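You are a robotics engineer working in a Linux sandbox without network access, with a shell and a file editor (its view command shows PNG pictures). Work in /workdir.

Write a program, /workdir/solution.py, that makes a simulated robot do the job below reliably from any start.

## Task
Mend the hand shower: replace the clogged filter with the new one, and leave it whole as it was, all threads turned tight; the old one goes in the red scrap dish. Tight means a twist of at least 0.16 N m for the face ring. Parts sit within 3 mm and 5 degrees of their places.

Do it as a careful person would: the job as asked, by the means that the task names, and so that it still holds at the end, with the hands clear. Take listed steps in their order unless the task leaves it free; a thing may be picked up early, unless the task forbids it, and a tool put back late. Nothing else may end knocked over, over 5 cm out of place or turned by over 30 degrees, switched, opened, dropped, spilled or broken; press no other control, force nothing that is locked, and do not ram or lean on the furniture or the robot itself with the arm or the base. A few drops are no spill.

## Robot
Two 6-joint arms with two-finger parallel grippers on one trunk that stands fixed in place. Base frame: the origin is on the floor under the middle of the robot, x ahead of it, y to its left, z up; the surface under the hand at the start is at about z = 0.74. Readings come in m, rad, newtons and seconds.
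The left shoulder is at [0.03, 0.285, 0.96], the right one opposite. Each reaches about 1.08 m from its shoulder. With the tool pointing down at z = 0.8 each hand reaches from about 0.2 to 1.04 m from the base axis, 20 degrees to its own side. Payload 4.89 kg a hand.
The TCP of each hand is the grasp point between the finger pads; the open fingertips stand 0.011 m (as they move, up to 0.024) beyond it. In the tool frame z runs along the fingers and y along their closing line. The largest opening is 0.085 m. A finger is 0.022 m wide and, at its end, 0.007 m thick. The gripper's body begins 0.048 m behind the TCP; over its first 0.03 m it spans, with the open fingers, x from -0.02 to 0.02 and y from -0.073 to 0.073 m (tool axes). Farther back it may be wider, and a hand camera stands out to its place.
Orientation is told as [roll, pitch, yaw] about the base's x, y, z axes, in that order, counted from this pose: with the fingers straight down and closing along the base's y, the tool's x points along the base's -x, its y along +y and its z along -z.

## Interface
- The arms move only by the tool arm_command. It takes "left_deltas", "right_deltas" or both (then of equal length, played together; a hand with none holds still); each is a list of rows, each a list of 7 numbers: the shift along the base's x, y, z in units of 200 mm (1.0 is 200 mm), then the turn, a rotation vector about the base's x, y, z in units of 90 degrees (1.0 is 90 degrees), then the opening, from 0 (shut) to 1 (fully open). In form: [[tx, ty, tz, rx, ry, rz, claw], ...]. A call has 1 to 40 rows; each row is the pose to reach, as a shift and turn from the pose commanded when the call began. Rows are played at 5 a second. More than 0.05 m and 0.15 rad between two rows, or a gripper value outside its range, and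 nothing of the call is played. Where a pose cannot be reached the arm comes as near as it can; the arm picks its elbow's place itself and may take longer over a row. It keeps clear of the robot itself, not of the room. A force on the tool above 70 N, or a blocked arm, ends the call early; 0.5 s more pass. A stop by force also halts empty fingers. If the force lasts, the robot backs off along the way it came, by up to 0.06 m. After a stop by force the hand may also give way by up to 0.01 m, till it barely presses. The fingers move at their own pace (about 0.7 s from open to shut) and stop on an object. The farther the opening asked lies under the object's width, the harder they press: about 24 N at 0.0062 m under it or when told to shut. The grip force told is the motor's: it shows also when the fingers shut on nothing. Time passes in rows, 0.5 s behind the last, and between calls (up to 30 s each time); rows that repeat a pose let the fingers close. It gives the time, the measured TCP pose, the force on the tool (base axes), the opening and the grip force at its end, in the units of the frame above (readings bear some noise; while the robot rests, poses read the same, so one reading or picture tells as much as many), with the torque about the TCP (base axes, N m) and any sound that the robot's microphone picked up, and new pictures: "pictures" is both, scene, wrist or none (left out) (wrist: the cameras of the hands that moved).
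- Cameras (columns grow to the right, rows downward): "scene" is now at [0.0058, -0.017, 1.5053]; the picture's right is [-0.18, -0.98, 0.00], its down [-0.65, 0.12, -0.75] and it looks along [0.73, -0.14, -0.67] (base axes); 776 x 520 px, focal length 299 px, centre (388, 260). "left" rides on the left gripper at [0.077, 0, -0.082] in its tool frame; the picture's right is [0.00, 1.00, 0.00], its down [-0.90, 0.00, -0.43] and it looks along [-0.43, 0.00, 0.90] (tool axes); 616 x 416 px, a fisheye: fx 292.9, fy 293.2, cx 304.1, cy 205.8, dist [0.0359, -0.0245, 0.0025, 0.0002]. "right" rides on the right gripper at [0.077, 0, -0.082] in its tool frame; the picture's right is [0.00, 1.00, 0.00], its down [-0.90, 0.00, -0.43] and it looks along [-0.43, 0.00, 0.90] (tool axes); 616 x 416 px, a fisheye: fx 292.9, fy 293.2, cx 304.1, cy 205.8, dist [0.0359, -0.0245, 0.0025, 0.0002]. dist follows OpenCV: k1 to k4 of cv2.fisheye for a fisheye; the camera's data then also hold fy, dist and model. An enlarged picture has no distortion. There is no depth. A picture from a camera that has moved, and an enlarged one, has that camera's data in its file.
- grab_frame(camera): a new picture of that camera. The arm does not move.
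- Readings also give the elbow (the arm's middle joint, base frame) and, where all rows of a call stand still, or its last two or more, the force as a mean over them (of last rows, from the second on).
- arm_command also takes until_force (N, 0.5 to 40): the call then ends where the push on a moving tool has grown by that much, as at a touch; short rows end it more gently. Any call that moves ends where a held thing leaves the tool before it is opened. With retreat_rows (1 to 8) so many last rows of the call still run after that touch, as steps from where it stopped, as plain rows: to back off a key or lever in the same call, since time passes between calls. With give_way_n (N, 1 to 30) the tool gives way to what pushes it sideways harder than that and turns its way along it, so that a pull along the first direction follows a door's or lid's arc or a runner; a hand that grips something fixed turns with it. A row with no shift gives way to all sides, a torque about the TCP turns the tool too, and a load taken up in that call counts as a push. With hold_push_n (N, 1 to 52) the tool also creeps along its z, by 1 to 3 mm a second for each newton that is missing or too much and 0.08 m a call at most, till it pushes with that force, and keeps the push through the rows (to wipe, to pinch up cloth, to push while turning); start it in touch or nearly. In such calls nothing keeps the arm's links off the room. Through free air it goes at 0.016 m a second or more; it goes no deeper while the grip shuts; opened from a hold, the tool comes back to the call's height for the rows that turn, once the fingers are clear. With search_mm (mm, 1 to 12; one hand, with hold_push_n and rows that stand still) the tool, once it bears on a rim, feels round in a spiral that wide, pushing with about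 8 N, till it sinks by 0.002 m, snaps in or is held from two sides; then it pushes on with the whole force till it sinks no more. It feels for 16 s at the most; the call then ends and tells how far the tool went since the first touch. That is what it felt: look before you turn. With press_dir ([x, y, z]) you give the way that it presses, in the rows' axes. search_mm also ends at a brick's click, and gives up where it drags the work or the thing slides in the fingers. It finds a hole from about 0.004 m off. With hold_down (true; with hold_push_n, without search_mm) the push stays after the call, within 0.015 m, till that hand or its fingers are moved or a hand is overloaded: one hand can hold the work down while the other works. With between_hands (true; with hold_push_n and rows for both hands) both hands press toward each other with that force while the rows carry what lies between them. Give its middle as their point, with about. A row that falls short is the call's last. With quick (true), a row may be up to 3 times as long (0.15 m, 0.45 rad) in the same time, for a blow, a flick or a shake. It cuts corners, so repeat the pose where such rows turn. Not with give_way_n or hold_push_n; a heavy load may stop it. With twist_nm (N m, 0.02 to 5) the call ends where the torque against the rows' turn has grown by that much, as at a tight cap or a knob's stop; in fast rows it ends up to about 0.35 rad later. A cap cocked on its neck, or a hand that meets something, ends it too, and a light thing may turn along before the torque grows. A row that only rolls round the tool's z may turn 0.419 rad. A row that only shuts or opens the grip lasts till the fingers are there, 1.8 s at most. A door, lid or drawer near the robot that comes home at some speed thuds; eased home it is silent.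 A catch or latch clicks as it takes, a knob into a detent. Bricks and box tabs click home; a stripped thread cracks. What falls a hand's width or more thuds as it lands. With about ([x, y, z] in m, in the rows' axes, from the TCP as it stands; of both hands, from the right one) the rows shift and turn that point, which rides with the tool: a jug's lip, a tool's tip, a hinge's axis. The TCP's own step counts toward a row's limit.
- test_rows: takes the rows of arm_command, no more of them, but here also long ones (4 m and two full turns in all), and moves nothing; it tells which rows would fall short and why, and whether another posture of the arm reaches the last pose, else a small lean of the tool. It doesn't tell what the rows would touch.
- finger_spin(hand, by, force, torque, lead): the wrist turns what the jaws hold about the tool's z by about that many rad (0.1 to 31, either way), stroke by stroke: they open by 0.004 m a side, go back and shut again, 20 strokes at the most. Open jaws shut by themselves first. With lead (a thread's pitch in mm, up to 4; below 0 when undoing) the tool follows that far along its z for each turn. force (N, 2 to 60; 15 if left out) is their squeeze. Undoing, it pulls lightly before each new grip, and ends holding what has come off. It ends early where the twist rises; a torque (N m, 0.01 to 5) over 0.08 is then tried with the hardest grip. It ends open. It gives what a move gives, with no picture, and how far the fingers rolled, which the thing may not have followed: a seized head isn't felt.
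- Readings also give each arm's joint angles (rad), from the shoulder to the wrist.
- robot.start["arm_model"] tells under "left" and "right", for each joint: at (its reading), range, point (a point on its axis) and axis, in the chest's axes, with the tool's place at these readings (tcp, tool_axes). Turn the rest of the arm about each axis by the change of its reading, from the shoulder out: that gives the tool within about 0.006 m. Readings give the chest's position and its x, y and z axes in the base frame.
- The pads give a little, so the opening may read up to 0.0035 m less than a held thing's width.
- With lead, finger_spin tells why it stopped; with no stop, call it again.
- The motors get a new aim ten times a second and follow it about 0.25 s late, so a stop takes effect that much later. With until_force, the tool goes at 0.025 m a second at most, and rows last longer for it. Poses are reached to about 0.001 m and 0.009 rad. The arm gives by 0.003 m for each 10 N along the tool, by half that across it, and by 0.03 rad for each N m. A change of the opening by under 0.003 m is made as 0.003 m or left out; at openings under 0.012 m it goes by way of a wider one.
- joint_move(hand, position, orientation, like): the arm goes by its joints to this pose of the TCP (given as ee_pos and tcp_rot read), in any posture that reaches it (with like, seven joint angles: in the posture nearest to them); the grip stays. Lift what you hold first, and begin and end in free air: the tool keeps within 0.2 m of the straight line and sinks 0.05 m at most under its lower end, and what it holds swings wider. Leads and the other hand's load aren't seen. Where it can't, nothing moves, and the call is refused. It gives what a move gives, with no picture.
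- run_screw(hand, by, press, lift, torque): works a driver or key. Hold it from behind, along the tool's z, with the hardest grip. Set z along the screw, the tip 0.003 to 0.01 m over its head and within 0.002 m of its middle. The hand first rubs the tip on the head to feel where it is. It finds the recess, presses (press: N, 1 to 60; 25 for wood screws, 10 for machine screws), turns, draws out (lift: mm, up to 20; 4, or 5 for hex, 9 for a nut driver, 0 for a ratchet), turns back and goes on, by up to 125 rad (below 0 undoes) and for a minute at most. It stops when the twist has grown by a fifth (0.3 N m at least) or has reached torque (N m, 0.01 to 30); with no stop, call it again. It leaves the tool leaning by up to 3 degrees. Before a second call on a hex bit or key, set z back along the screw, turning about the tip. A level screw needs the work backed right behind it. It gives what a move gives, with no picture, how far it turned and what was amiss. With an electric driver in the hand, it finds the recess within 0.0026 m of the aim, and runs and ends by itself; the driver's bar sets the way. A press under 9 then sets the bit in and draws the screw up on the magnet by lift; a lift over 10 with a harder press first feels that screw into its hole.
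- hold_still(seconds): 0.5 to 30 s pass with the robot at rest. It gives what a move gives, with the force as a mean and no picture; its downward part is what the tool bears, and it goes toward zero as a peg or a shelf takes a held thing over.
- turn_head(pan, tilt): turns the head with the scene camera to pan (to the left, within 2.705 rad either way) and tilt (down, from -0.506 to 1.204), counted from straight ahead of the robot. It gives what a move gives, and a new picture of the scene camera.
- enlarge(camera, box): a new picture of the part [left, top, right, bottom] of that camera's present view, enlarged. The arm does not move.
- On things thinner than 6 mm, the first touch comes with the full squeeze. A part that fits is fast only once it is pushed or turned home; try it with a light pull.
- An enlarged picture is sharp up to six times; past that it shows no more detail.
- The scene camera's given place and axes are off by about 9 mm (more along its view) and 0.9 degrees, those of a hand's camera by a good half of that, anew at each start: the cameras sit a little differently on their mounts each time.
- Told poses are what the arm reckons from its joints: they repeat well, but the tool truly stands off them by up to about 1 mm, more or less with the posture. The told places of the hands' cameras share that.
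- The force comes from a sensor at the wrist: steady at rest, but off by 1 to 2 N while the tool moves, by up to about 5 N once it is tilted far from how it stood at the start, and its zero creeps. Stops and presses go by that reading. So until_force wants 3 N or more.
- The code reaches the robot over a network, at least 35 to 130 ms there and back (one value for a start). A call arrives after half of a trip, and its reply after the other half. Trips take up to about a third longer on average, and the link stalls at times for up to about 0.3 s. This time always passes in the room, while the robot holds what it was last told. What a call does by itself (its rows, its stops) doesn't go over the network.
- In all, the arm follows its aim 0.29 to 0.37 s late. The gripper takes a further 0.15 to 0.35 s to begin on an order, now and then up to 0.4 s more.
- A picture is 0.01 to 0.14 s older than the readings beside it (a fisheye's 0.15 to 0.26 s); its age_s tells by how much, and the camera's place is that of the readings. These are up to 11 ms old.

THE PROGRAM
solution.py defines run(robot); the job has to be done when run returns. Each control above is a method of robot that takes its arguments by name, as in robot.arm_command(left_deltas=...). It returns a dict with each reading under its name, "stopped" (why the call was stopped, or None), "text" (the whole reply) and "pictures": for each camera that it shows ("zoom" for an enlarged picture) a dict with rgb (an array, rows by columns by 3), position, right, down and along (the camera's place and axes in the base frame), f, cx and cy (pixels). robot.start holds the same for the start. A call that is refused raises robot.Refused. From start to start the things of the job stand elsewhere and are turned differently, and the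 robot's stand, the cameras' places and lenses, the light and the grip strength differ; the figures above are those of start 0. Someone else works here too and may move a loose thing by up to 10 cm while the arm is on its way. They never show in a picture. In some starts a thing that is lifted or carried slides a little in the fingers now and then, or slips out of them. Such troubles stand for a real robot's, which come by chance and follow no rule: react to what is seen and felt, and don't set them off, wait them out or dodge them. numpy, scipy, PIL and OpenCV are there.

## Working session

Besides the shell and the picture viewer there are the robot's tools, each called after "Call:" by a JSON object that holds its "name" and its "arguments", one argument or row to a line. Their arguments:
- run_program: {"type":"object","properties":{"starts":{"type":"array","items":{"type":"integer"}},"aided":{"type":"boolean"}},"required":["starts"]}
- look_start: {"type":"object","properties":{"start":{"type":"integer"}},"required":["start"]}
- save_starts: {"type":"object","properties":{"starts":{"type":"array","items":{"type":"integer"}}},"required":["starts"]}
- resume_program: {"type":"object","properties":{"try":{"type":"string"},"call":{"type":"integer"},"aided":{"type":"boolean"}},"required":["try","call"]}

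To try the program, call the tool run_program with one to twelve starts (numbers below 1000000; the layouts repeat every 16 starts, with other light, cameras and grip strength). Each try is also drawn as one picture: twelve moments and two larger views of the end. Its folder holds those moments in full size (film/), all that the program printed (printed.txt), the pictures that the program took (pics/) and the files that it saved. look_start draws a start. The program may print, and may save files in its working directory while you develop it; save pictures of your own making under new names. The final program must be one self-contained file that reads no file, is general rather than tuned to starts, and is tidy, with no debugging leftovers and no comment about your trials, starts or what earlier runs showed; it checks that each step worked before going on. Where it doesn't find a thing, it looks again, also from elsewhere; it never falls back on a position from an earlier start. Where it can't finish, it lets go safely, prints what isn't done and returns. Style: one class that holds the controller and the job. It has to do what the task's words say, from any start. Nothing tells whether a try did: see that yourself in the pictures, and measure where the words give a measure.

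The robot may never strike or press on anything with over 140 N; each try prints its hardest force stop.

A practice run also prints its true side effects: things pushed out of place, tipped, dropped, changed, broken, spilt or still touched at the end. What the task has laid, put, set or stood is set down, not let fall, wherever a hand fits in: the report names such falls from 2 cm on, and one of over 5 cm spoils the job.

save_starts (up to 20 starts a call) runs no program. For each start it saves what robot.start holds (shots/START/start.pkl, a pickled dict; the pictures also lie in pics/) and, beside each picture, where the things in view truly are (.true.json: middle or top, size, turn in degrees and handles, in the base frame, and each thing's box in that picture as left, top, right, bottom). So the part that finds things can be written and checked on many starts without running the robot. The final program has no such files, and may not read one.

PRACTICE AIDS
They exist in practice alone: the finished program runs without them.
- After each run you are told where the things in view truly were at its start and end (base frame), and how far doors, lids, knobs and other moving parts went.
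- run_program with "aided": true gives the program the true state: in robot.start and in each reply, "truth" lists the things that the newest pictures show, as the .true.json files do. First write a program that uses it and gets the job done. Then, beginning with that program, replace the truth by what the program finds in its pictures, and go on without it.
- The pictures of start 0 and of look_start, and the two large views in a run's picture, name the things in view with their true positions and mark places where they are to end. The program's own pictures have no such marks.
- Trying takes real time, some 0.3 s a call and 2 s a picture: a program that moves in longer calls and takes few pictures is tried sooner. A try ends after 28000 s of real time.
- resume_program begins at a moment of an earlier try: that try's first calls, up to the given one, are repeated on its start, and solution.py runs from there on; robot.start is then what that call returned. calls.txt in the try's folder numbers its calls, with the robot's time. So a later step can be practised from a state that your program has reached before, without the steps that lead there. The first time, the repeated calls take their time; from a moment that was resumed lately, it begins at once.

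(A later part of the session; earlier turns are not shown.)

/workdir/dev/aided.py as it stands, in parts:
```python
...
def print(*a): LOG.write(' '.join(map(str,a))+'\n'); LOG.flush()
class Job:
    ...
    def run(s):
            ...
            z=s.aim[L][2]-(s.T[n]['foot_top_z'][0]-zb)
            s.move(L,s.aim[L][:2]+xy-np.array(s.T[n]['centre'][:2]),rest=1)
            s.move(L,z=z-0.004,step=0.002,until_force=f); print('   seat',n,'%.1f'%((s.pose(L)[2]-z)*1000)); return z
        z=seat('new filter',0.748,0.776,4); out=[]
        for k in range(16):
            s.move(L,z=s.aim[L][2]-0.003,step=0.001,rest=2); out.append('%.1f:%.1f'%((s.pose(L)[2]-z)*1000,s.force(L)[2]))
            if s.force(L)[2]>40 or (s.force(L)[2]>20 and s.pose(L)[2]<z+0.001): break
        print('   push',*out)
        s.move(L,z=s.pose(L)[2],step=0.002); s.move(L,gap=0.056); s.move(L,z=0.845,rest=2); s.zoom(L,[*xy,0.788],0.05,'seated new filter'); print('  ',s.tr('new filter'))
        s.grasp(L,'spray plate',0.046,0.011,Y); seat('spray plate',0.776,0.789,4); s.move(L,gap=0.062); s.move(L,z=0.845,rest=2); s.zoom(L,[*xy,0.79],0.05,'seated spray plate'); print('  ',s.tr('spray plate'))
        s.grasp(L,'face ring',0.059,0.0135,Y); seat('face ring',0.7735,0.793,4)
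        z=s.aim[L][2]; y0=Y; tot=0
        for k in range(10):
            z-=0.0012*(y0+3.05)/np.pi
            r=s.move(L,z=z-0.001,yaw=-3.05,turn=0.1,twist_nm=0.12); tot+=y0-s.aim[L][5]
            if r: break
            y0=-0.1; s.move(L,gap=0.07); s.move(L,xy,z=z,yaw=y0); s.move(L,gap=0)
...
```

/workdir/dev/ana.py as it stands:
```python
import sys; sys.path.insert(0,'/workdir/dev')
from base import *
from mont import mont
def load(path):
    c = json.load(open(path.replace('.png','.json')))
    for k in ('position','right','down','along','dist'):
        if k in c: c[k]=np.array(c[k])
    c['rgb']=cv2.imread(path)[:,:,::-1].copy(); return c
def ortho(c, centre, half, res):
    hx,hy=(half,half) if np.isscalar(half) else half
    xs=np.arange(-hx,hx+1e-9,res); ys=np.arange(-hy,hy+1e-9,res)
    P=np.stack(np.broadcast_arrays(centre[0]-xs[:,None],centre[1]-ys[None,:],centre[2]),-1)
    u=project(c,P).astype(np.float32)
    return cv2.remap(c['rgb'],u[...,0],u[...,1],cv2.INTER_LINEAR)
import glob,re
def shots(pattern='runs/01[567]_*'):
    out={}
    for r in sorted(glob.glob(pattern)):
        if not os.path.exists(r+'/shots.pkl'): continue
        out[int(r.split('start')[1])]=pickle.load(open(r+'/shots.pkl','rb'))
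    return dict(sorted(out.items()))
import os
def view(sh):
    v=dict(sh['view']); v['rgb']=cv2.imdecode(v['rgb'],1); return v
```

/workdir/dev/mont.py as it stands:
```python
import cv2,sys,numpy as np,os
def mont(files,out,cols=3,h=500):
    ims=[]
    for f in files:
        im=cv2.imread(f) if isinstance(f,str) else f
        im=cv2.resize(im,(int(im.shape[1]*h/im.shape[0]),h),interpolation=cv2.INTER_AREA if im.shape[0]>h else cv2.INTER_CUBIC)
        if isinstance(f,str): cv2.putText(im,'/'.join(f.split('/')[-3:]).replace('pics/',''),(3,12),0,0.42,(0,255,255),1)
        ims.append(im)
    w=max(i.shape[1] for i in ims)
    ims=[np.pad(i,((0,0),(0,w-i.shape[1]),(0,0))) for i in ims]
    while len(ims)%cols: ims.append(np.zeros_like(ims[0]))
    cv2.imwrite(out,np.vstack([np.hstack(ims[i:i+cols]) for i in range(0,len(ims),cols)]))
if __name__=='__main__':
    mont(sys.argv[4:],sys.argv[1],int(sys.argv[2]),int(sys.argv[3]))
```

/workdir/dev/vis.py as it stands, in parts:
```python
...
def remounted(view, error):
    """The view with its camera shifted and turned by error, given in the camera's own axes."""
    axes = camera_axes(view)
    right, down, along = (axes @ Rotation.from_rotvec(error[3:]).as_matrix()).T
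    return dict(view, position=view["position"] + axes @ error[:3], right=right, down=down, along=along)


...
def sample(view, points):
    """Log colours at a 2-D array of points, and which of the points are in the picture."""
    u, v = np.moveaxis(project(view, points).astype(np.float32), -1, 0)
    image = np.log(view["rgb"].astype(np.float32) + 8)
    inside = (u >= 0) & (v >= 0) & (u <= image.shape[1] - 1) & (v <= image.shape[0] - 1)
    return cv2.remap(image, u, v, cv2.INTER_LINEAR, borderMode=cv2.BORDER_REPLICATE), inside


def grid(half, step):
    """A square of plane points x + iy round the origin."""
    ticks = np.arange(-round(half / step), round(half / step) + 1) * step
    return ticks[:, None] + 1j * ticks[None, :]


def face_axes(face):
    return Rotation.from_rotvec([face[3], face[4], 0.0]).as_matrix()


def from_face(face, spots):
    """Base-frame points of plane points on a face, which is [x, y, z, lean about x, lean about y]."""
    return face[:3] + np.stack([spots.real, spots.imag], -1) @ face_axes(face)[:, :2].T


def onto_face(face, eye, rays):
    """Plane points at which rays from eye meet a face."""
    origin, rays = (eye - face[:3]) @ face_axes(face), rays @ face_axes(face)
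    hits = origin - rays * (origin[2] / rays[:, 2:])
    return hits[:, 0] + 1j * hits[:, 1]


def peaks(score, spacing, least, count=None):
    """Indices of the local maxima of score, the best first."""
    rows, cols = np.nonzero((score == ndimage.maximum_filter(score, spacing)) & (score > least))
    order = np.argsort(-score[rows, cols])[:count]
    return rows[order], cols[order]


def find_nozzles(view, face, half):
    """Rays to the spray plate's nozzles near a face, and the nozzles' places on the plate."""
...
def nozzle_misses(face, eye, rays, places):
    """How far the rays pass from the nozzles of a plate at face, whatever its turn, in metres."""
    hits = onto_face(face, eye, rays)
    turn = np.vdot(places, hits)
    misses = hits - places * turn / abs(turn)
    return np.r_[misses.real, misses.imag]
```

```bash
cd /workdir && cat >> dev/vis.py <<'E'


def circle_scores(view, face, half, radii, step=0.0005):
    """How well edges line up with circles of these radii round each point near a face, from -1 to 1."""
    spots = grid(half + max(radii), step)
    colour, inside = sample(view, from_face(face, spots))
    dx, dy = np.gradient(cv2.GaussianBlur(colour, (0, 0), 1.0), axis=(0, 1))
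    edges = ((dx + 1j * dy) ** 2).mean(2)
    edges = inside * edges / (np.abs(edges) + 0.015 ** 2)
    disc = grid(max(radii) + 0.002, step)
    bands = [np.exp(-0.5 * ((np.abs(disc) - radius) / 0.0004) ** 2) for radius in radii]
    kernel = sum(band / band.sum() for band in bands) * np.exp(-2j * np.angle(disc)) / len(radii)
    return spots, fftconvolve(edges, kernel, "same").real
E
cat > /tmp/d.py <<'E'
import sys; sys.path.insert(0,'/workdir/dev')
from ana import shots, view, pickle, mont
from vis import *
S=shots(); CAL=pickle.load(open('dev/cal.pkl','rb')); ims=[]
for s in (3,7):
  for tag,n,z,radii in (('hover face ring','face ring',0.757,(0.0243,0.0285)),('held face ring','face ring',None,(0.0243,0.0285)),('hover new filter','new filter',0.785,(0.02,0.006)),('held new filter','new filter',None,(0.02,0.006)),('hover clogged filter','clogged filter',0.788,(0.02,0.006)),('cup',None,0.776,(0.021,0.0255))):
    sh=[x for x in S[s] if x['tag']==tag][-1 if 'held' in tag else 0]; v=remounted(view(sh),CAL[s])
    c=sh['truth'][n]['centre'][:2] if n else sh['pose'][:2]
    face=np.r_[c,z or sh['truth'][n]['foot_top_z'][1],0,0]
    sp,sc=circle_scores(v,face,0.02,radii); at=peaks(sc,9,0,2); print(tag,np.round(sp[at]*1000,1),sc[at].round(2))
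    c=sp[at][0]; r=np.arange(0,0.036,0.00005); a=np.linspace(0,2*np.pi,280)
    im=np.exp(sample(v,from_face(face,c+r[:,None]*np.exp(1j*a)))[0]); im=(im*1.3)[:,:,::-1].clip(0,255).astype(np.uint8).copy()
    for k in range(0,36): cv2.line(im,(0,k*20),(12 if k%5==0 else 5,k*20),(0,255,0),1); cv2.line(im,(138,k*20),(142,k*20),(0,255,0),1)
    ims.append(im)
mont(ims,'/tmp/m.png',6,720)
E
python /tmp/d.py
```

```text
hover face ring [ 0. +1.5j -0.5+6.5j] [0.85 0.65]
held face ring [0.+1.j 0.+6.j] [0.77 0.55]
hover new filter [  0.5+1.j  -11. +9.5j] [0.89 0.33]
held new filter [ 0.5 +1.5j -1. -27.5j] [0.6  0.25]
hover clogged filter [0.5 +1.5j 6. +16.j ] [0.86 0.32]
cup [ 1. +2.j  -0.5+7.5j] [0.78 0.59]
hover face ring [ 0.+0.j -1.+5.j] [0.86 0.67]
held face ring [-1.+0.j   0.+5.5j] [0.76 0.53]
hover new filter [ -0.5+0.j -11. +9.j] [0.91 0.34]
held new filter [-1.  +1.j   2.5+30.5j] [0.62 0.24]
hover clogged filter [0.  +0.5j 0.5+14.5j] [0.87 0.34]
cup [0.5+0.5j 3.5+5.j ] [0.78 0.59]
```

View /tmp/m.png

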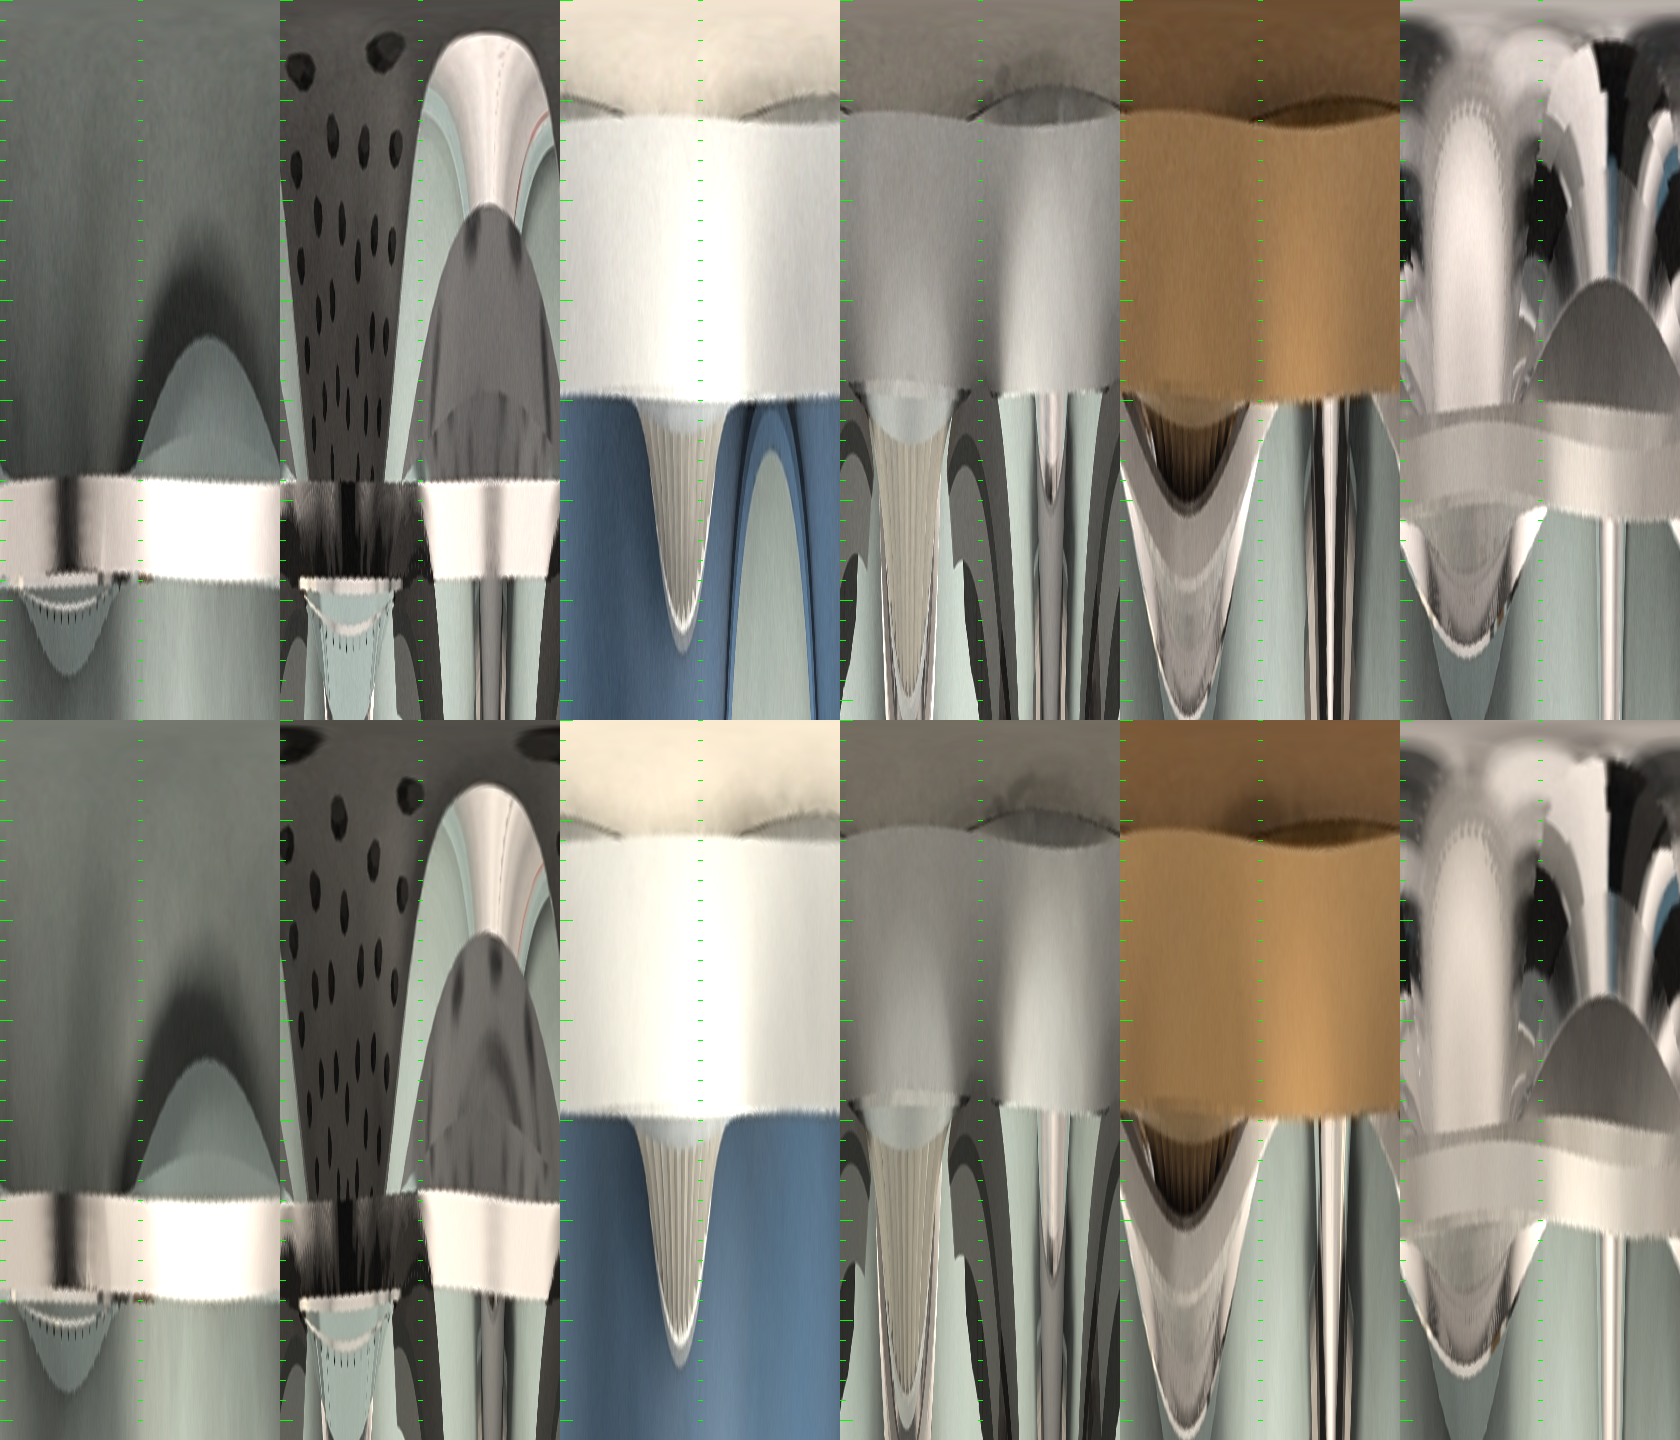

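```bash
cd /workdir && cat >> dev/vis.py <<'E'


def edge_rays(view, face, radius, drop, facing, reach):
    """Rays to the strongest edge near a circle that lies drop under a face, on the arc that faces the camera."""
    plane = np.r_[face[:3] - drop * face_axes(face)[:, 2], face[3:]]
    spokes = np.exp(2j * np.pi * np.arange(360) / 360)
    offsets = np.linspace(-1.5, 1.5, 61) * reach
    colour, inside = sample(view, from_face(plane, np.outer(spokes, radius + offsets)))
    slope = ndimage.gaussian_filter(colour, (1.2, 0.00012 / (offsets[1] - offsets[0]), 0), order=(0, 1, 0), mode=("wrap", "nearest", "nearest"))
    slope = np.linalg.norm(slope, axis=2) / (offsets[1] - offsets[0])
    at = slope[:, 10:-10].argmax(1) + 10
    eye = view["position"] - face[:3]
    good = inside.all(1) & (slope[np.arange(360), at] > 100) & (np.abs(offsets[at]) < 0.97 * reach)
    good &= np.cos(np.angle(spokes) - np.arctan2(eye[1], eye[0])) >= facing
    return (from_face(plane, spokes * (radius + offsets[at])) - view["position"])[good][::3]


def edge_misses(face, eye, rays, radius, drop):
    plane = np.r_[face[:3] - drop * face_axes(face)[:, 2], face[3:]]
    return np.abs(onto_face(plane, eye, rays)) - radius


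def solve_face(misses, start, prior, spread):
    """The face that best explains the misses, given a prior with these spreads."""
    def terms(face):
        scaled = misses(face) / 0.00015
        return np.r_[np.sign(scaled) * np.sqrt(np.log1p(scaled ** 2)) * 0.5, (face - prior) / spread]
    return least_squares(terms, start, x_scale=[1e-3] * 3 + [0.02] * 2).x


def fit_edges(view, face, edges, spread):
    prior = face
    for reach in (0.0012, 0.0007, 0.0005):
        found = [(edge_rays(view, face, *edge, reach), *edge[:2]) for edge in edges]
        def misses(trial):
            return np.concatenate([edge_misses(trial, view["position"], *each) for each in found])
        face = solve_face(misses, face, prior, spread)
    return face, found
E
cat > /tmp/d.py <<'E'
import sys; sys.path.insert(0,'/workdir/dev')
from ana import shots, view, pickle, mont
from vis import *
np.set_printoptions(precision=2, suppress=True, linewidth=160)
S=shots(); CAL=pickle.load(open('dev/cal.pkl','rb')); ims=[]
RING=[(0.024,0,-1),(0.0289,0,-1)]; FIL=[(0.02,0,-1),(0.006,0,-1),(0.02,0.04,0.5)]; CUP=[(0.0205,0.0012,-1),(0.0217,0,-1),(0.0254,0,-1)]
for tag,n,z,edges in (('hover face ring','face ring',0.757,RING),('around face ring','face ring',0.757,RING),('hover new filter','new filter',0.785,FIL),('around new filter','new filter',0.785,FIL),('hover clogged filter','clogged filter',0.788,FIL[:2]),('seated new filter','new filter',0.788,FIL[:2]),('cup',None,0.776,CUP)):
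  out=[]; rad=[]
  for s in S:
    sh=[x for x in S[s] if x['tag']==tag and x['cam']=='left']
    if not sh: continue
    sh=sh[0 if tag=='cup' else -1]; v=remounted(view(sh),CAL[s])
    c=sh['truth'][n]['centre'][:2] if n else sh['pose'][:2]
    face=np.r_[c,z,0,0]
    sp,sc=circle_scores(v,face,0.01,[e[0] for e in edges if e[2]<0]); at=peaks(sc,9,0,1); c=sp[at][0]
    f0=face+[c.real,c.imag,0,0,0]
    f,found=fit_edges(v,f0,edges,np.array([1,1,1e-5,1e-4,1e-4]))
    rad.append([np.median(edge_misses(f,v['position'],*e))*1000 for e in found]+[len(e[0]) for e in found]+[sc[at][0]])
    g,found=fit_edges(v,f0,edges,np.array([1,1,1,1,1]))
    out.append(np.r_[(f-face)[:2]*1000,(g-f)[:3]*1000,np.degrees(g[3:])])
  print(tag,len(out),'\n  mean',np.mean(out,0),'std',np.std(out,0),'\n  radii',np.mean(rad,0),np.std(rad,0), 'min score',np.min(rad,0)[-1])
E
python /tmp/d.py
```

```text
hover face ring 19 
  mean [-0.05 -0.06 -0.04 -0.21 -0.3   0.13 -0.04] std [0.78 0.55 0.06 0.26 0.42 0.11 0.14] 
  radii [ -0.08   0.   117.74 106.58   0.91] [0.06 0.03 2.17 6.33 0.01] min score 0.8872523115898019
around face ring 19 
  mean [ 0.04  0.2  -0.04 -0.36 -0.3   0.14  0.  ] std [0.78 0.63 0.12 0.43 0.42 0.1  0.14] 
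  radii [ -0.08  -0.05 115.   110.05   0.87] [ 0.08  0.07 13.46  9.51  0.02] min score 0.8488273956589707
hover new filter 19 
  mean [-0.21  0.66  0.32 -1.02 -2.76 -0.1  -0.15] std [0.79 1.35 0.32 1.2  2.43 0.13 0.1 ] 
  radii [ -0.09  -0.04    nan  91.68 102.89  32.84   0.83] [ 0.05  0.09   nan 32.08 24.02 12.16  0.08] min score 0.6799090342022892
around new filter 19 
  mean [-0.22  1.22  0.81 -1.62 -2.8   0.44  0.12] std [0.89 2.03 0.65 1.67 1.88 0.53 0.5 ] 
  radii [ -0.09  -0.05  -0.22  71.05 101.16  29.74   0.76] [ 0.08  0.09  0.17 32.36 23.03  9.71  0.16] min score 0.515648984410483
hover clogged filter 19 
  mean [ 0.02  0.41 -0.02 -0.88 -1.43  0.73 -0.02] std [0.85 0.5  0.04 0.33 0.55 0.44 0.24] 
  radii [ -0.18  -0.15 106.79 119.95   0.87] [0.06 0.03 3.46 0.22 0.01] min score 0.8471438037328395
seated new filter 19 
  mean [-0.11  0.17 -0.   -0.5  -0.83  0.83 -0.04] std [0.87 0.51 0.03 0.2  0.38 0.16 0.17] 
  radii [ -0.13  -0.1  107.63 119.47   0.79] [0.05 0.02 2.3  0.82 0.02] min score 0.7445205925154426
cup 19 
  mean [ 0.44 -0.18  0.    0.23  0.38  0.16 -0.08] std [1.04 0.75 0.03 0.3  0.46 0.12 0.14] 
  radii [  0.01   0.04   0.04 117.05 102.26  99.79   0.77] [ 0.05  0.06  0.04  1.5   9.7  10.03  0.01] min score 0.7507652554000115
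numpy/_core/fromnumeric.py:3860: RuntimeWarning: Mean of empty slice.
  return _methods._mean(a, axis=axis, dtype=dtype,
numpy/_core/_methods.py:144: RuntimeWarning: invalid value encountered in scalar divide
  ret = ret.dtype.type(ret / rcount)
```

```bash
cd /workdir && cat > /tmp/d.py <<'E'
import sys; sys.path.insert(0,'/workdir/dev')
from ana import shots, view, pickle, mont
from vis import *
np.set_printoptions(precision=2, suppress=True, linewidth=160)
S=shots(); CAL=pickle.load(open('dev/cal.pkl','rb')); ims=[]
FIL=[(0.0199,0,-1),(0.0059,0,-1),(0.0199,0.04,0.5)]
for s in S:
  for sh in [x for x in S[s] if x['tag']=='hover new filter' and x['cam']=='left']:
    v=remounted(view(sh),CAL[s]); t=sh['truth']['new filter']
    face=np.r_[t['centre'][:2],t['foot_top_z'][1],0,0]
    sp,sc=circle_scores(v,face,0.01,[e[0] for e in FIL if e[2]<0]); at=peaks(sc,9,0,1); c=sp[at][0]
    f0=face+[c.real,c.imag,0,0,0]
    g,found=fit_edges(v,f0,FIL,np.array([1,1,1,1,1]))
    print(s,t['foot_top_z'],sh['pose'][3:],sc[at],(g-face)[:3]*1000,np.degrees(g[3:]),[len(e[0]) for e in found])
E
python /tmp/d.py
```

```text
0 [0.745, 0.785] [ 0.   -0.04 -0.41] [0.87] [-0.1   0.11  0.05] [-0.1  -0.32] [118, 120, 39]
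0 [0.74, 0.78] [ 0.   -0.   -1.57] [0.85] [ 0.75  0.84 -0.26] [-0.1  -0.12] [117, 120, 38]
1 [0.745, 0.785] [ 0.   -0.   -0.42] [0.89] [-0.29 -0.51 -1.53] [-0.13 -0.12] [118, 120, 39]
2 [0.745, 0.785] [ 0.   -0.   -0.37] [0.44] [-0.12 -0.1   0.54] [-0.87 -0.3 ] [72, 63, 40]
2 [0.745, 0.785] [ 0.   -0.   -0.37] [0.89] [-0.41  0.14  0.32] [-0.33 -0.26] [118, 118, 39]
3 [0.745, 0.785] [ 0.   -0.   -0.37] [0.88] [0.36 0.92 0.26] [-0.18 -0.34] [118, 120, 39]
4 [0.745, 0.785] [-0.   -0.   -0.41] [0.88] [ 0.49 -0.08 -0.48] [-0.06 -0.37] [118, 120, 37]
5 [0.745, 0.785] [-0.01 -0.14 -0.44] [0.88] [-1.44  0.1  -0.27] [-0.08 -0.54] [117, 120, 40]
5 [0.74, 0.78] [-0.    0.   -1.57] [0.86] [-1.16  0.16 -0.32] [-0.39 -0.22] [115, 120, 39]
6 [0.745, 0.785] [ 0.   -0.17 -0.42] [0.83] [ 0.23 -0.4   0.09] [-0.15 -0.48] [118, 120, 40]
6 [0.74, 0.78] [ 0.   -0.01 -1.57] [0.86] [ 0.48 -0.14 -0.3 ] [-0.3  -0.11] [118, 120, 40]
7 [0.745, 0.785] [-0.   -0.01 -0.39] [0.9] [ 0.11 -0.27 -1.16] [ 0.09 -0.44] [118, 120, 40]
8 [0.745, 0.785] [ 0.   -0.   -0.41] [0.87] [-0.01  0.26  0.39] [-0.12 -0.14] [118, 120, 37]
9 [0.745, 0.785] [-0.    0.   -0.35] [0.88] [-0.44 -1.27 -0.11] [-0.08 -0.31] [119, 120, 39]
10 [0.745, 0.785] [-0.   -0.07 -0.37] [0.88] [-1.11 -1.16 -0.25] [-0.21 -0.35] [117, 120, 40]
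10 [0.74, 0.78] [-0.    0.   -1.57] [0.85] [-0.63 -0.56 -0.84] [-0.31 -0.02] [119, 120, 37]
11 [0.745, 0.785] [-0.   -0.1  -0.38] [0.88] [1.47 0.43 0.11] [-0.29 -0.44] [117, 120, 40]
11 [0.74, 0.78] [ 0.   -0.   -1.57] [0.88] [ 1.42  0.37 -0.45] [-0.19 -0.05] [119, 120, 37]
12 [0.745, 0.785] [ 0.    0.   -0.41] [0.87] [-0.12 -0.82 -0.48] [ 0.08 -0.38] [118, 118, 40]
13 [0.745, 0.785] [-0.    0.   -0.37] [0.81] [ 0.42  0.81 -0.48] [-0.52 -0.64] [115, 106, 40]
13 [0.745, 0.785] [ 0.   -0.01 -0.37] [0.88] [ 0.63  0.67 -0.42] [-0.2  -0.26] [118, 120, 39]
14 [0.745, 0.785] [-0.   -0.   -0.39] [0.86] [-0.27 -0.36  0.04] [-0.02 -0.57] [117, 119, 33]
15 [0.745, 0.785] [ 0.    0.   -0.38] [0.86] [-1.08 -0.37  0.26] [-0.48 -0.39] [118, 120, 40]
16 [0.745, 0.785] [ 0.   -0.04 -0.42] [0.86] [-1.34  0.27  0.5 ] [-0.07 -0.4 ] [117, 119, 40]
16 [0.74, 0.78] [-0.    0.   -1.57] [0.83] [-1.2   0.52 -0.41] [-0.27 -0.15] [120, 119, 39]
17 [0.745, 0.785] [-0.   -0.   -0.41] [0.84] [ 0.16 -0.43 -0.95] [-0.18 -0.13] [118, 119, 40]
18 [0.745, 0.785] [-0.   -0.   -0.38] [0.86] [-1.68 -0.87 -0.77] [ 0.   -0.25] [118, 120, 40]
```

```bash
cd /workdir && python -c "
import sys; sys.path.insert(0,'dev')
from ana import *
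S=shots()
ims=[]
for s in (3,8,17):
  for tag in ('hover shower','around shower','held shower'):
    sh=[x for x in S[s] if x['tag']==tag][-1]; ims.append(view(sh)['rgb'][:,:,::-1].copy())
mont(ims,'/tmp/m.png',3,400)
"
```

```text
(no output)
```

View /tmp/m.png

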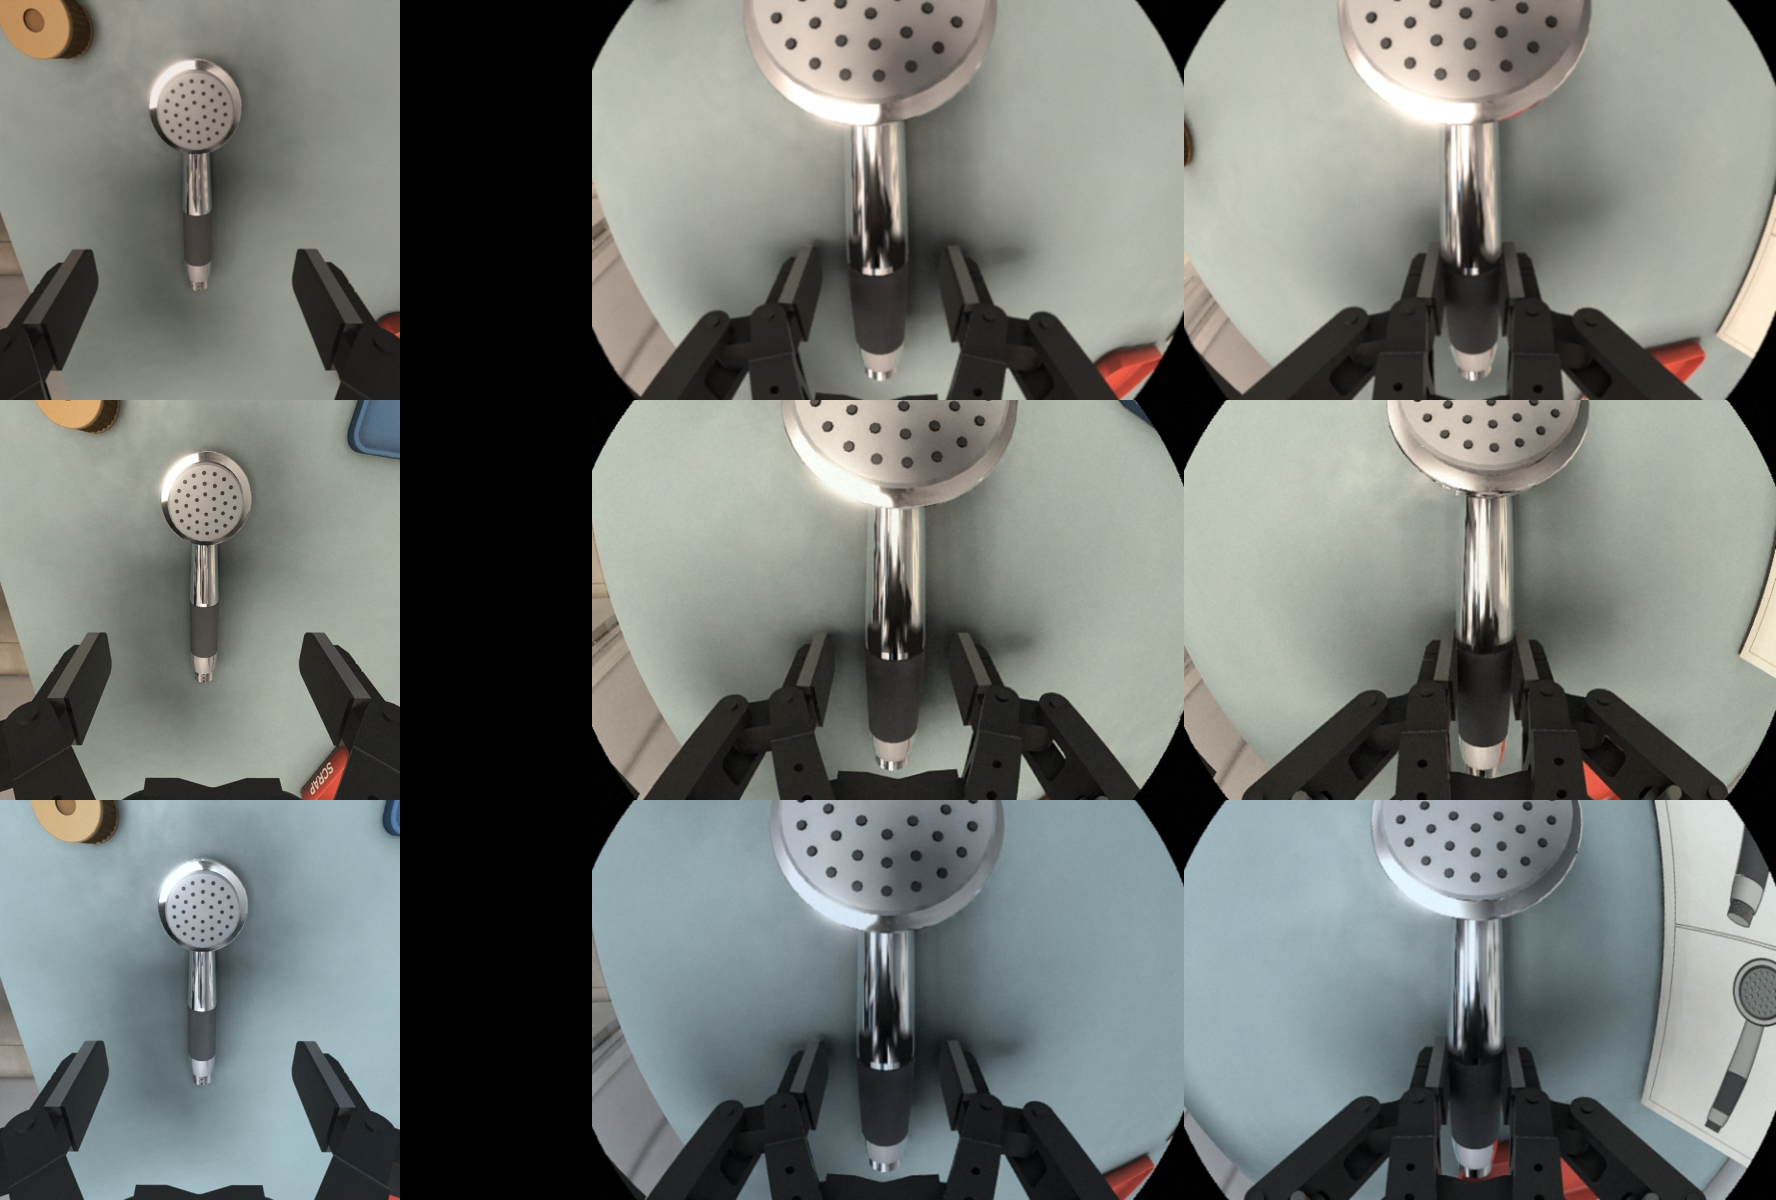

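```bash
cd /workdir && cat >> dev/vis.py <<'E'


TABLE = 0.740
HANDLE_AXIS, HANDLE_RADIUS = TABLE + 0.0125, 0.012
FILTER_EDGES = ((0.0199, 0.0, -1), (0.0059, 0.0, -1), (0.0199, 0.04, 0.5))
EDGES = {"face ring": ((0.0239, 0.0, -1), (0.0289, 0.0, -1)), "new filter": FILTER_EDGES, "clogged filter": FILTER_EDGES,
         "cup": ((0.0205, 0.0012, -1), (0.0254, 0.0, -1))}


def grip_contrast(view, head, heading):
    """How much darker than its two sides the place is where the handle's grip would lie."""
    along = np.array([np.cos(heading), np.sin(heading), 0.0])
    axis = np.r_[head[:2], HANDLE_AXIS] + np.linspace(0.095, 0.128, 12)[:, None] * along
    across = np.cross(along, axis[6] - view["position"])
    across *= HANDLE_RADIUS / np.linalg.norm(across)
    colour, inside = sample(view, axis[:, None] + np.linspace(-1.6, 1.6, 33)[:, None] * across)
    if not inside.all():
        return -1.0
    grey = colour.mean(2)
    grip = grey[:, 8:-8]
    return min(grey[:, :5].mean(), grey[:, -5:].mean()) - grip.mean() - grip.std()
E
cat > /tmp/d.py <<'E'
import sys; sys.path.insert(0,'/workdir/dev')
from ana import shots, view, pickle, mont
from vis import *
import time
np.set_printoptions(precision=2, suppress=True, linewidth=160)
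S=shots()
for s in S:
  line=str(s)
  for sh in [x for x in S[s] if x['tag'] in ('hover shower','around shower')]+[S[s][2]]:
    v=view(sh); t=sh['truth']['spray plate']; a=np.radians(sh['truth']['hand shower']['yaw'])
    face=np.r_[t['centre'][:2],0.7925,0,0]; 
    if sh['tag']=='around shower':
        sc=[grip_contrast(v,face[:2]+d*np.array([-np.sin(a),np.cos(a)]),a) for d in np.arange(-0.012,0.0121,0.001)]
        line+=' | ar %.2f %d'%(max(sc),np.argmax(sc)-12); continue
    r=find_nozzles(v,face,0.03)
    if r is None: line+=' | none'; continue
    f=solve_face(lambda q:nozzle_misses(q,v['position'],*r),face,face,np.array([1,1,1e-6,1e-5,1e-5]))
    A=np.radians(np.arange(-180,180,1.0)); sc=np.array([grip_contrast(v,f,x) for x in A]); k=sc.argmax()
    oth=sc[np.abs(np.angle(np.exp(1j*(A-A[k]))))>0.3].max()
    line+=' | %s n%d %s da%.0f %.2f/%.2f'%(sh['tag'][:2],len(r[1]),np.round((f-face)[:2]*1000),np.degrees(A[k]-a),sc[k],oth)
  print(line)
E
time python /tmp/d.py
```

```text
0 | ho n36 [-3.  5.] da1 0.08/0.02 | ar 0.07 5 | ho n36 [1. 5.] da-1 0.09/-0.02 | ar 0.16 1 | sc n36 [ 34. -12.] da-6 0.04/-0.00
1 | ho n36 [3. 8.] da2 0.02/-0.00 | ar 0.10 2 | ho n36 [2. 8.] da1 0.08/-0.02 | ar 0.23 5 | sc n36 [  5. -18.] da-8 0.07/-0.00
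2 | ho n36 [ 2. -4.] da266 -0.01/-0.02 | ar -0.38 -7 | ho n36 [ 4. -3.] da-11 0.01/-0.02 | ar -0.41 -9 | sc n36 [32. -3.] da-7 0.09/-0.00
3 | ho n36 [-3. -5.] da250 0.00/-0.01 | ar -0.27 12 | ho n36 [-2. -6.] da79 -0.02/-0.02 | ar -0.17 10 | sc n36 [12.  2.] da-4 0.07/-0.01
4 | ho n36 [-1.  7.] da260 -0.03/-0.04 | ar 0.07 1 | ho n36 [-0.  8.] da86 -0.02/-0.03 | ar 0.28 1 | sc n36 [ 22. -22.] da-7 0.12/0.00
5 | ho n36 [-2. -6.] da252 -0.03/-0.03 | ar -0.16 12 | ho n36 [-3. -5.] da110 -0.02/-0.02 | ar -0.16 8 | sc n36 [-27.  10.] da-2 0.09/-0.01
6 | ho n36 [2. 6.] da-103 -0.01/-0.01 | ar -0.14 -7 | ho n36 [5. 3.] da106 -0.02/-0.03 | ar -0.24 7 | sc n36 [28.  1.] da-6 0.08/-0.00
7 | ho n36 [-2.  3.] da-35 0.01/-0.02 | ar -0.13 12 | ho n36 [-0.  4.] da263 -0.01/-0.02 | ar -0.15 12 | sc n36 [12.  4.] da-6 0.01/-0.00
8 | ho n36 [ 3. -1.] da0 0.07/-0.01 | ar 0.16 5 | ho n36 [3. 0.] da0 0.10/-0.02 | ar 0.21 5 | sc n36 [-7.  7.] da-7 0.07/-0.00
9 | ho n36 [1. 1.] da0 0.10/0.01 | ar 0.12 5 | ho n36 [0. 1.] da0 0.10/-0.02 | ar 0.27 2 | sc n36 [-13.   9.] da-2 0.04/-0.00
10 | ho n36 [7. 5.] da276 -0.01/-0.01 | ar -0.13 -7 | ho n36 [5. 7.] da263 -0.02/-0.02 | ar -0.20 -8 | sc n36 [28. -8.] da-8 0.10/-0.00
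11 | ho n36 [1. 5.] da285 -0.02/-0.02 | ar -0.21 9 | ho n36 [-4.  4.] da106 -0.02/-0.03 | ar -0.11 9 | sc n36 [23. -0.] da-4 0.10/-0.00
12 | ho n36 [ 1. -6.] da0 0.08/-0.02 | ar -0.14 2 | ho n36 [ 1. -5.] da0 0.10/-0.02 | ar -0.09 3 | sc n36 [ 27. -10.] da-7 0.12/-0.00
13 | ho n36 [-4. -9.] da1 0.09/-0.02 | ar -0.16 7 | ho n36 [-8. -6.] da1 0.06/-0.01 | ar -0.20 -3 | sc n36 [ 8. -4.] da-6 0.03/-0.00
14 | ho n36 [-1.  7.] da1 -0.01/-0.02 | ar 0.12 3 | ho n36 [0. 6.] da0 0.09/-0.02 | ar 0.25 2 | sc n36 [-3. 10.] da-6 0.07/-0.01
15 | ho n36 [ 3. -3.] da250 -0.00/-0.01 | ar -0.28 -9 | ho n36 [ 3. -2.] da-1 0.02/-0.02 | ar -0.21 5 | sc n36 [3. 9.] da-2 0.11/-0.01
16 | ho n36 [ 2. -2.] da-33 0.02/-0.03 | ar -0.34 11 | ho n36 [ 2. -2.] da262 -0.02/-0.02 | ar -0.32 -10 | sc n36 [ -0. -14.] da-5 0.03/-0.00
17 | ho n36 [-2. -3.] da2 0.02/-0.00 | ar -0.14 10 | ho n36 [-0. -4.] da0 0.09/-0.01 | ar -0.13 2 | sc n36 [-21. -23.] da-2 0.11/-0.00
18 | ho n36 [3. 5.] da4 0.02/-0.01 | ar 0.26 3 | ho n36 [-0.  5.] da0 0.09/-0.02 | ar 0.33 2 | sc n36 [ 13. -14.] da-8 0.09/-0.00
real	0m27.708s
user	0m21.301s
sys	0m6.545s
```

```bash
cd /workdir && cat > /tmp/d.py <<'E'
import sys; sys.path.insert(0,'/workdir/dev')
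from ana import shots, view, pickle, mont
from vis import *
S=shots(); ims=[]
for s in (2,3,7,10,12,16):
  for sh in [[x for x in S[s] if x['tag']=='hover shower'][0],S[s][2]]:
    v=view(sh); t=sh['truth']['spray plate']; a=np.radians(sh['truth']['hand shower']['yaw'])
    face=np.r_[t['centre'][:2],0.7925,0,0]; r=find_nozzles(v,face,0.03)
    f=solve_face(lambda q:nozzle_misses(q,v['position'],*r),face,face,np.array([1,1,1e-6,1e-5,1e-5]))
    along=np.array([np.cos(a),np.sin(a),0]); axis=np.r_[f[:2],HANDLE_AXIS]+np.arange(0,0.2,0.0003)[:,None]*along
    ac=np.cross(along,axis[370]-v['position']); ac/=np.linalg.norm(ac)
    im=np.exp(sample(v,axis[:,None]+np.arange(-0.03,0.03,0.0003)[:,None]*ac)[0])[:,:,::-1].clip(0,255).astype(np.uint8).copy()
    for x in (60,140): im[::6,x]=(0,255,0)
    for y in range(0,660,33): im[y,:6]=(0,255,0)
    ims.append(im)
mont(ims,'/tmp/m.png',12,500)
E
time python /tmp/d.py
```

```text
real	0m1.610s
user	0m1.511s
sys	0m0.311s
```

View /tmp/m.png

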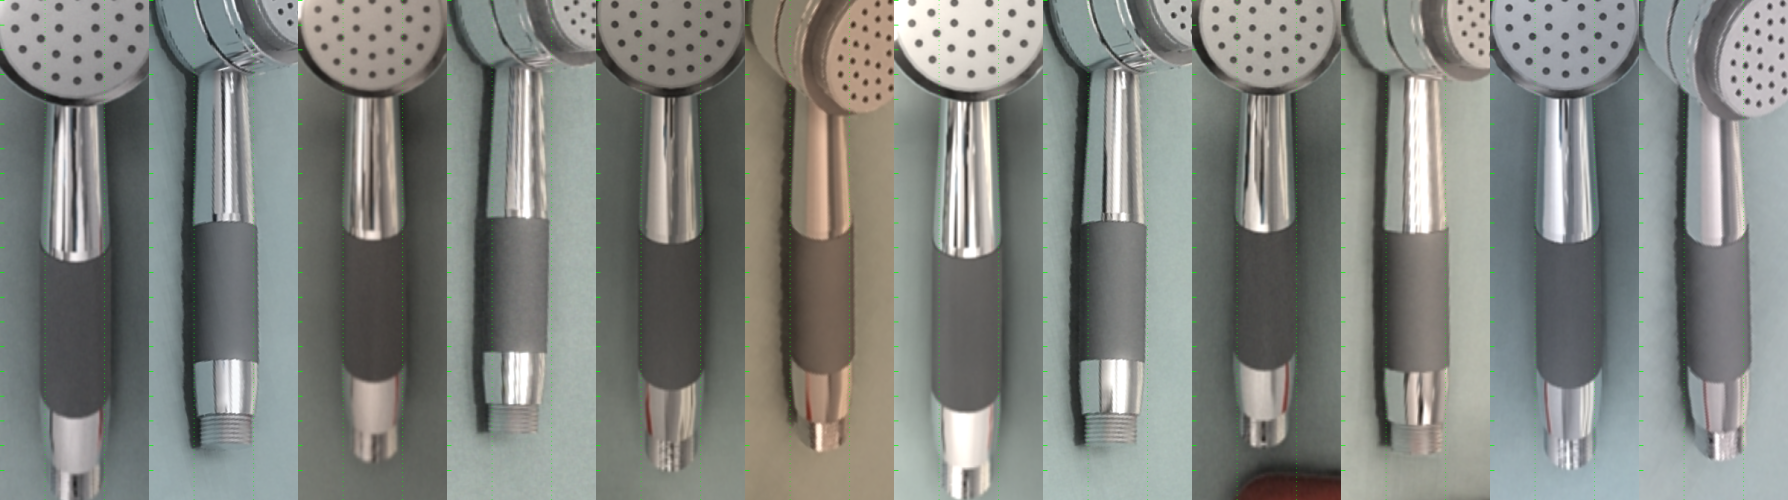

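```bash
cd /workdir && python - <<'E'
s=open('dev/vis.py').read()
a=s.index('def grip_contrast')
s=s[:a]+'''def handle_score(view, head, heading):
    """How much the strip from head along heading looks like the handle: streaky chrome, then a grey grip."""
    along = np.array([np.cos(heading), np.sin(heading), 0.0])
    axis = np.r_[head[:2], HANDLE_AXIS] + np.linspace(0.055, 0.13, 76)[:, None] * along
    across = np.cross(along, axis[50] - view["position"])
    across *= HANDLE_RADIUS / np.linalg.norm(across)
    colour, inside = sample(view, axis[:, None] + np.linspace(-1.7, 1.7, 41)[:, None] * across)
    if not inside.all():
        return 0.0
    green = (colour[45:, :, 1] - colour[45:, :, 0]).mean(0)
    chrome = colour[:22, 10:-10].mean(2)
    streaks = np.abs(np.diff(chrome, axis=1)).mean() - np.abs(np.diff(chrome, axis=0)).mean()
    return float(min(green[:8].mean(), green[-8:].mean()) - green[9:-9].mean()) * np.clip(streaks / 0.04, 0, 1)
'''
s=s.replace('''    image = np.log(view["rgb"].astype(np.float32) + 8)
''','''    if "log" not in view:
        view["log"] = np.log(view["rgb"].astype(np.float32) + 8)
    image = view["log"]
''')
open('dev/vis.py','w').write(s)
E
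cat > /tmp/d.py <<'E'
import sys; sys.path.insert(0,'/workdir/dev')
from ana import shots, view, pickle, mont
from vis import *
import time
np.set_printoptions(precision=2, suppress=True, linewidth=160)
S=shots()
for s in S:
  line=str(s)
  for sh in [x for x in S[s] if x['tag'] in ('hover shower','around shower')]+[S[s][2]]:
    v=view(sh); t=sh['truth']['spray plate']; a=np.radians(sh['truth']['hand shower']['yaw'])
    face=np.r_[t['centre'][:2],0.7925,0,0]; 
    if sh['tag']=='around shower':
        sc=[handle_score(v,face[:2]+d*np.array([-np.sin(a),np.cos(a)]),a) for d in np.arange(-0.012,0.0121,0.001)]
        line+=' | ar %.3f %d'%(max(sc),np.argmax(sc)-12); continue
    r=find_nozzles(v,face,0.03)
    if r is None: line+=' | none'; continue
    f=solve_face(lambda q:nozzle_misses(q,v['position'],*r),face,face,np.array([1,1,1e-6,1e-5,1e-5]))
    A=np.radians(np.arange(-180,180,1.0)); sc=np.array([handle_score(v,f,x) for x in A]); k=sc.argmax()
    oth=sc[np.abs(np.angle(np.exp(1j*(A-A[k]))))>0.3].max()
    line+=' | %s da%.0f %.3f/%.3f'%(sh['tag'][:2],np.degrees(A[k]-a),sc[k],oth)
  print(line)
E
time python /tmp/d.py
```

```text
0 | ho da0 0.065/0.000 | ar 0.073 2 | ho da-1 0.066/0.000 | ar 0.070 -1 | sc da1 0.064/0.001
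1 | ho da0 0.065/0.000 | ar 0.065 2 | ho da1 0.065/0.000 | ar 0.072 3 | sc da-1 0.051/0.008
2 | ho da0 0.060/0.000 | ar 0.057 4 | ho da0 0.059/0.000 | ar 0.054 3 | sc da1 0.057/0.002
3 | ho da1 0.061/0.000 | ar 0.068 -1 | ho da0 0.062/0.000 | ar 0.065 -3 | sc da-1 0.059/0.001
4 | ho da0 0.071/0.000 | ar 0.064 0 | ho da0 0.063/0.000 | ar 0.066 0 | sc da1 0.053/0.001
5 | ho da1 0.065/0.000 | ar 0.070 -2 | ho da1 0.061/0.000 | ar 0.063 -4 | sc da1 0.055/0.002
6 | ho da0 0.060/0.001 | ar 0.060 5 | ho da0 0.060/0.000 | ar 0.062 6 | sc da1 0.064/0.003
7 | ho da0 0.065/0.000 | ar 0.057 1 | ho da0 0.063/0.000 | ar 0.067 0 | sc da0 0.060/0.000
8 | ho da0 0.067/0.000 | ar 0.071 3 | ho da1 0.063/0.000 | ar 0.071 3 | sc da0 0.053/0.000
9 | ho da0 0.071/0.000 | ar 0.073 0 | ho da0 0.069/0.000 | ar 0.070 0 | sc da-1 0.061/0.002
10 | ho da0 0.060/0.000 | ar 0.042 4 | ho da0 0.055/0.000 | ar 0.046 5 | sc da-1 0.059/0.001
11 | ho da0 0.063/0.000 | ar 0.057 -4 | ho da0 0.055/0.000 | ar 0.053 -4 | sc da-1 0.054/0.001
12 | ho da0 0.064/0.000 | ar 0.064 1 | ho da0 0.068/0.000 | ar 0.074 1 | sc da0 0.050/0.000
13 | ho da0 0.066/0.000 | ar 0.079 -6 | ho da0 0.065/0.000 | ar 0.071 -6 | sc da1 0.060/0.000
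14 | ho da0 0.064/0.001 | ar 0.066 2 | ho da0 0.065/0.000 | ar 0.072 1 | sc da1 0.064/0.001
15 | ho da0 0.074/0.000 | ar 0.072 3 | ho da0 0.064/0.000 | ar 0.071 3 | sc da1 0.057/0.002
16 | ho da1 0.066/0.000 | ar 0.061 3 | ho da1 0.060/0.000 | ar 0.061 2 | sc da1 0.060/0.001
17 | ho da0 0.070/0.000 | ar 0.069 -1 | ho da0 0.068/0.000 | ar 0.067 -1 | sc da1 0.056/0.003
18 | ho da1 0.066/0.001 | ar 0.075 2 | ho da0 0.063/0.000 | ar 0.076 0 | sc da0 0.055/0.002
real	0m8.167s
user	0m8.111s
sys	0m0.260s
```

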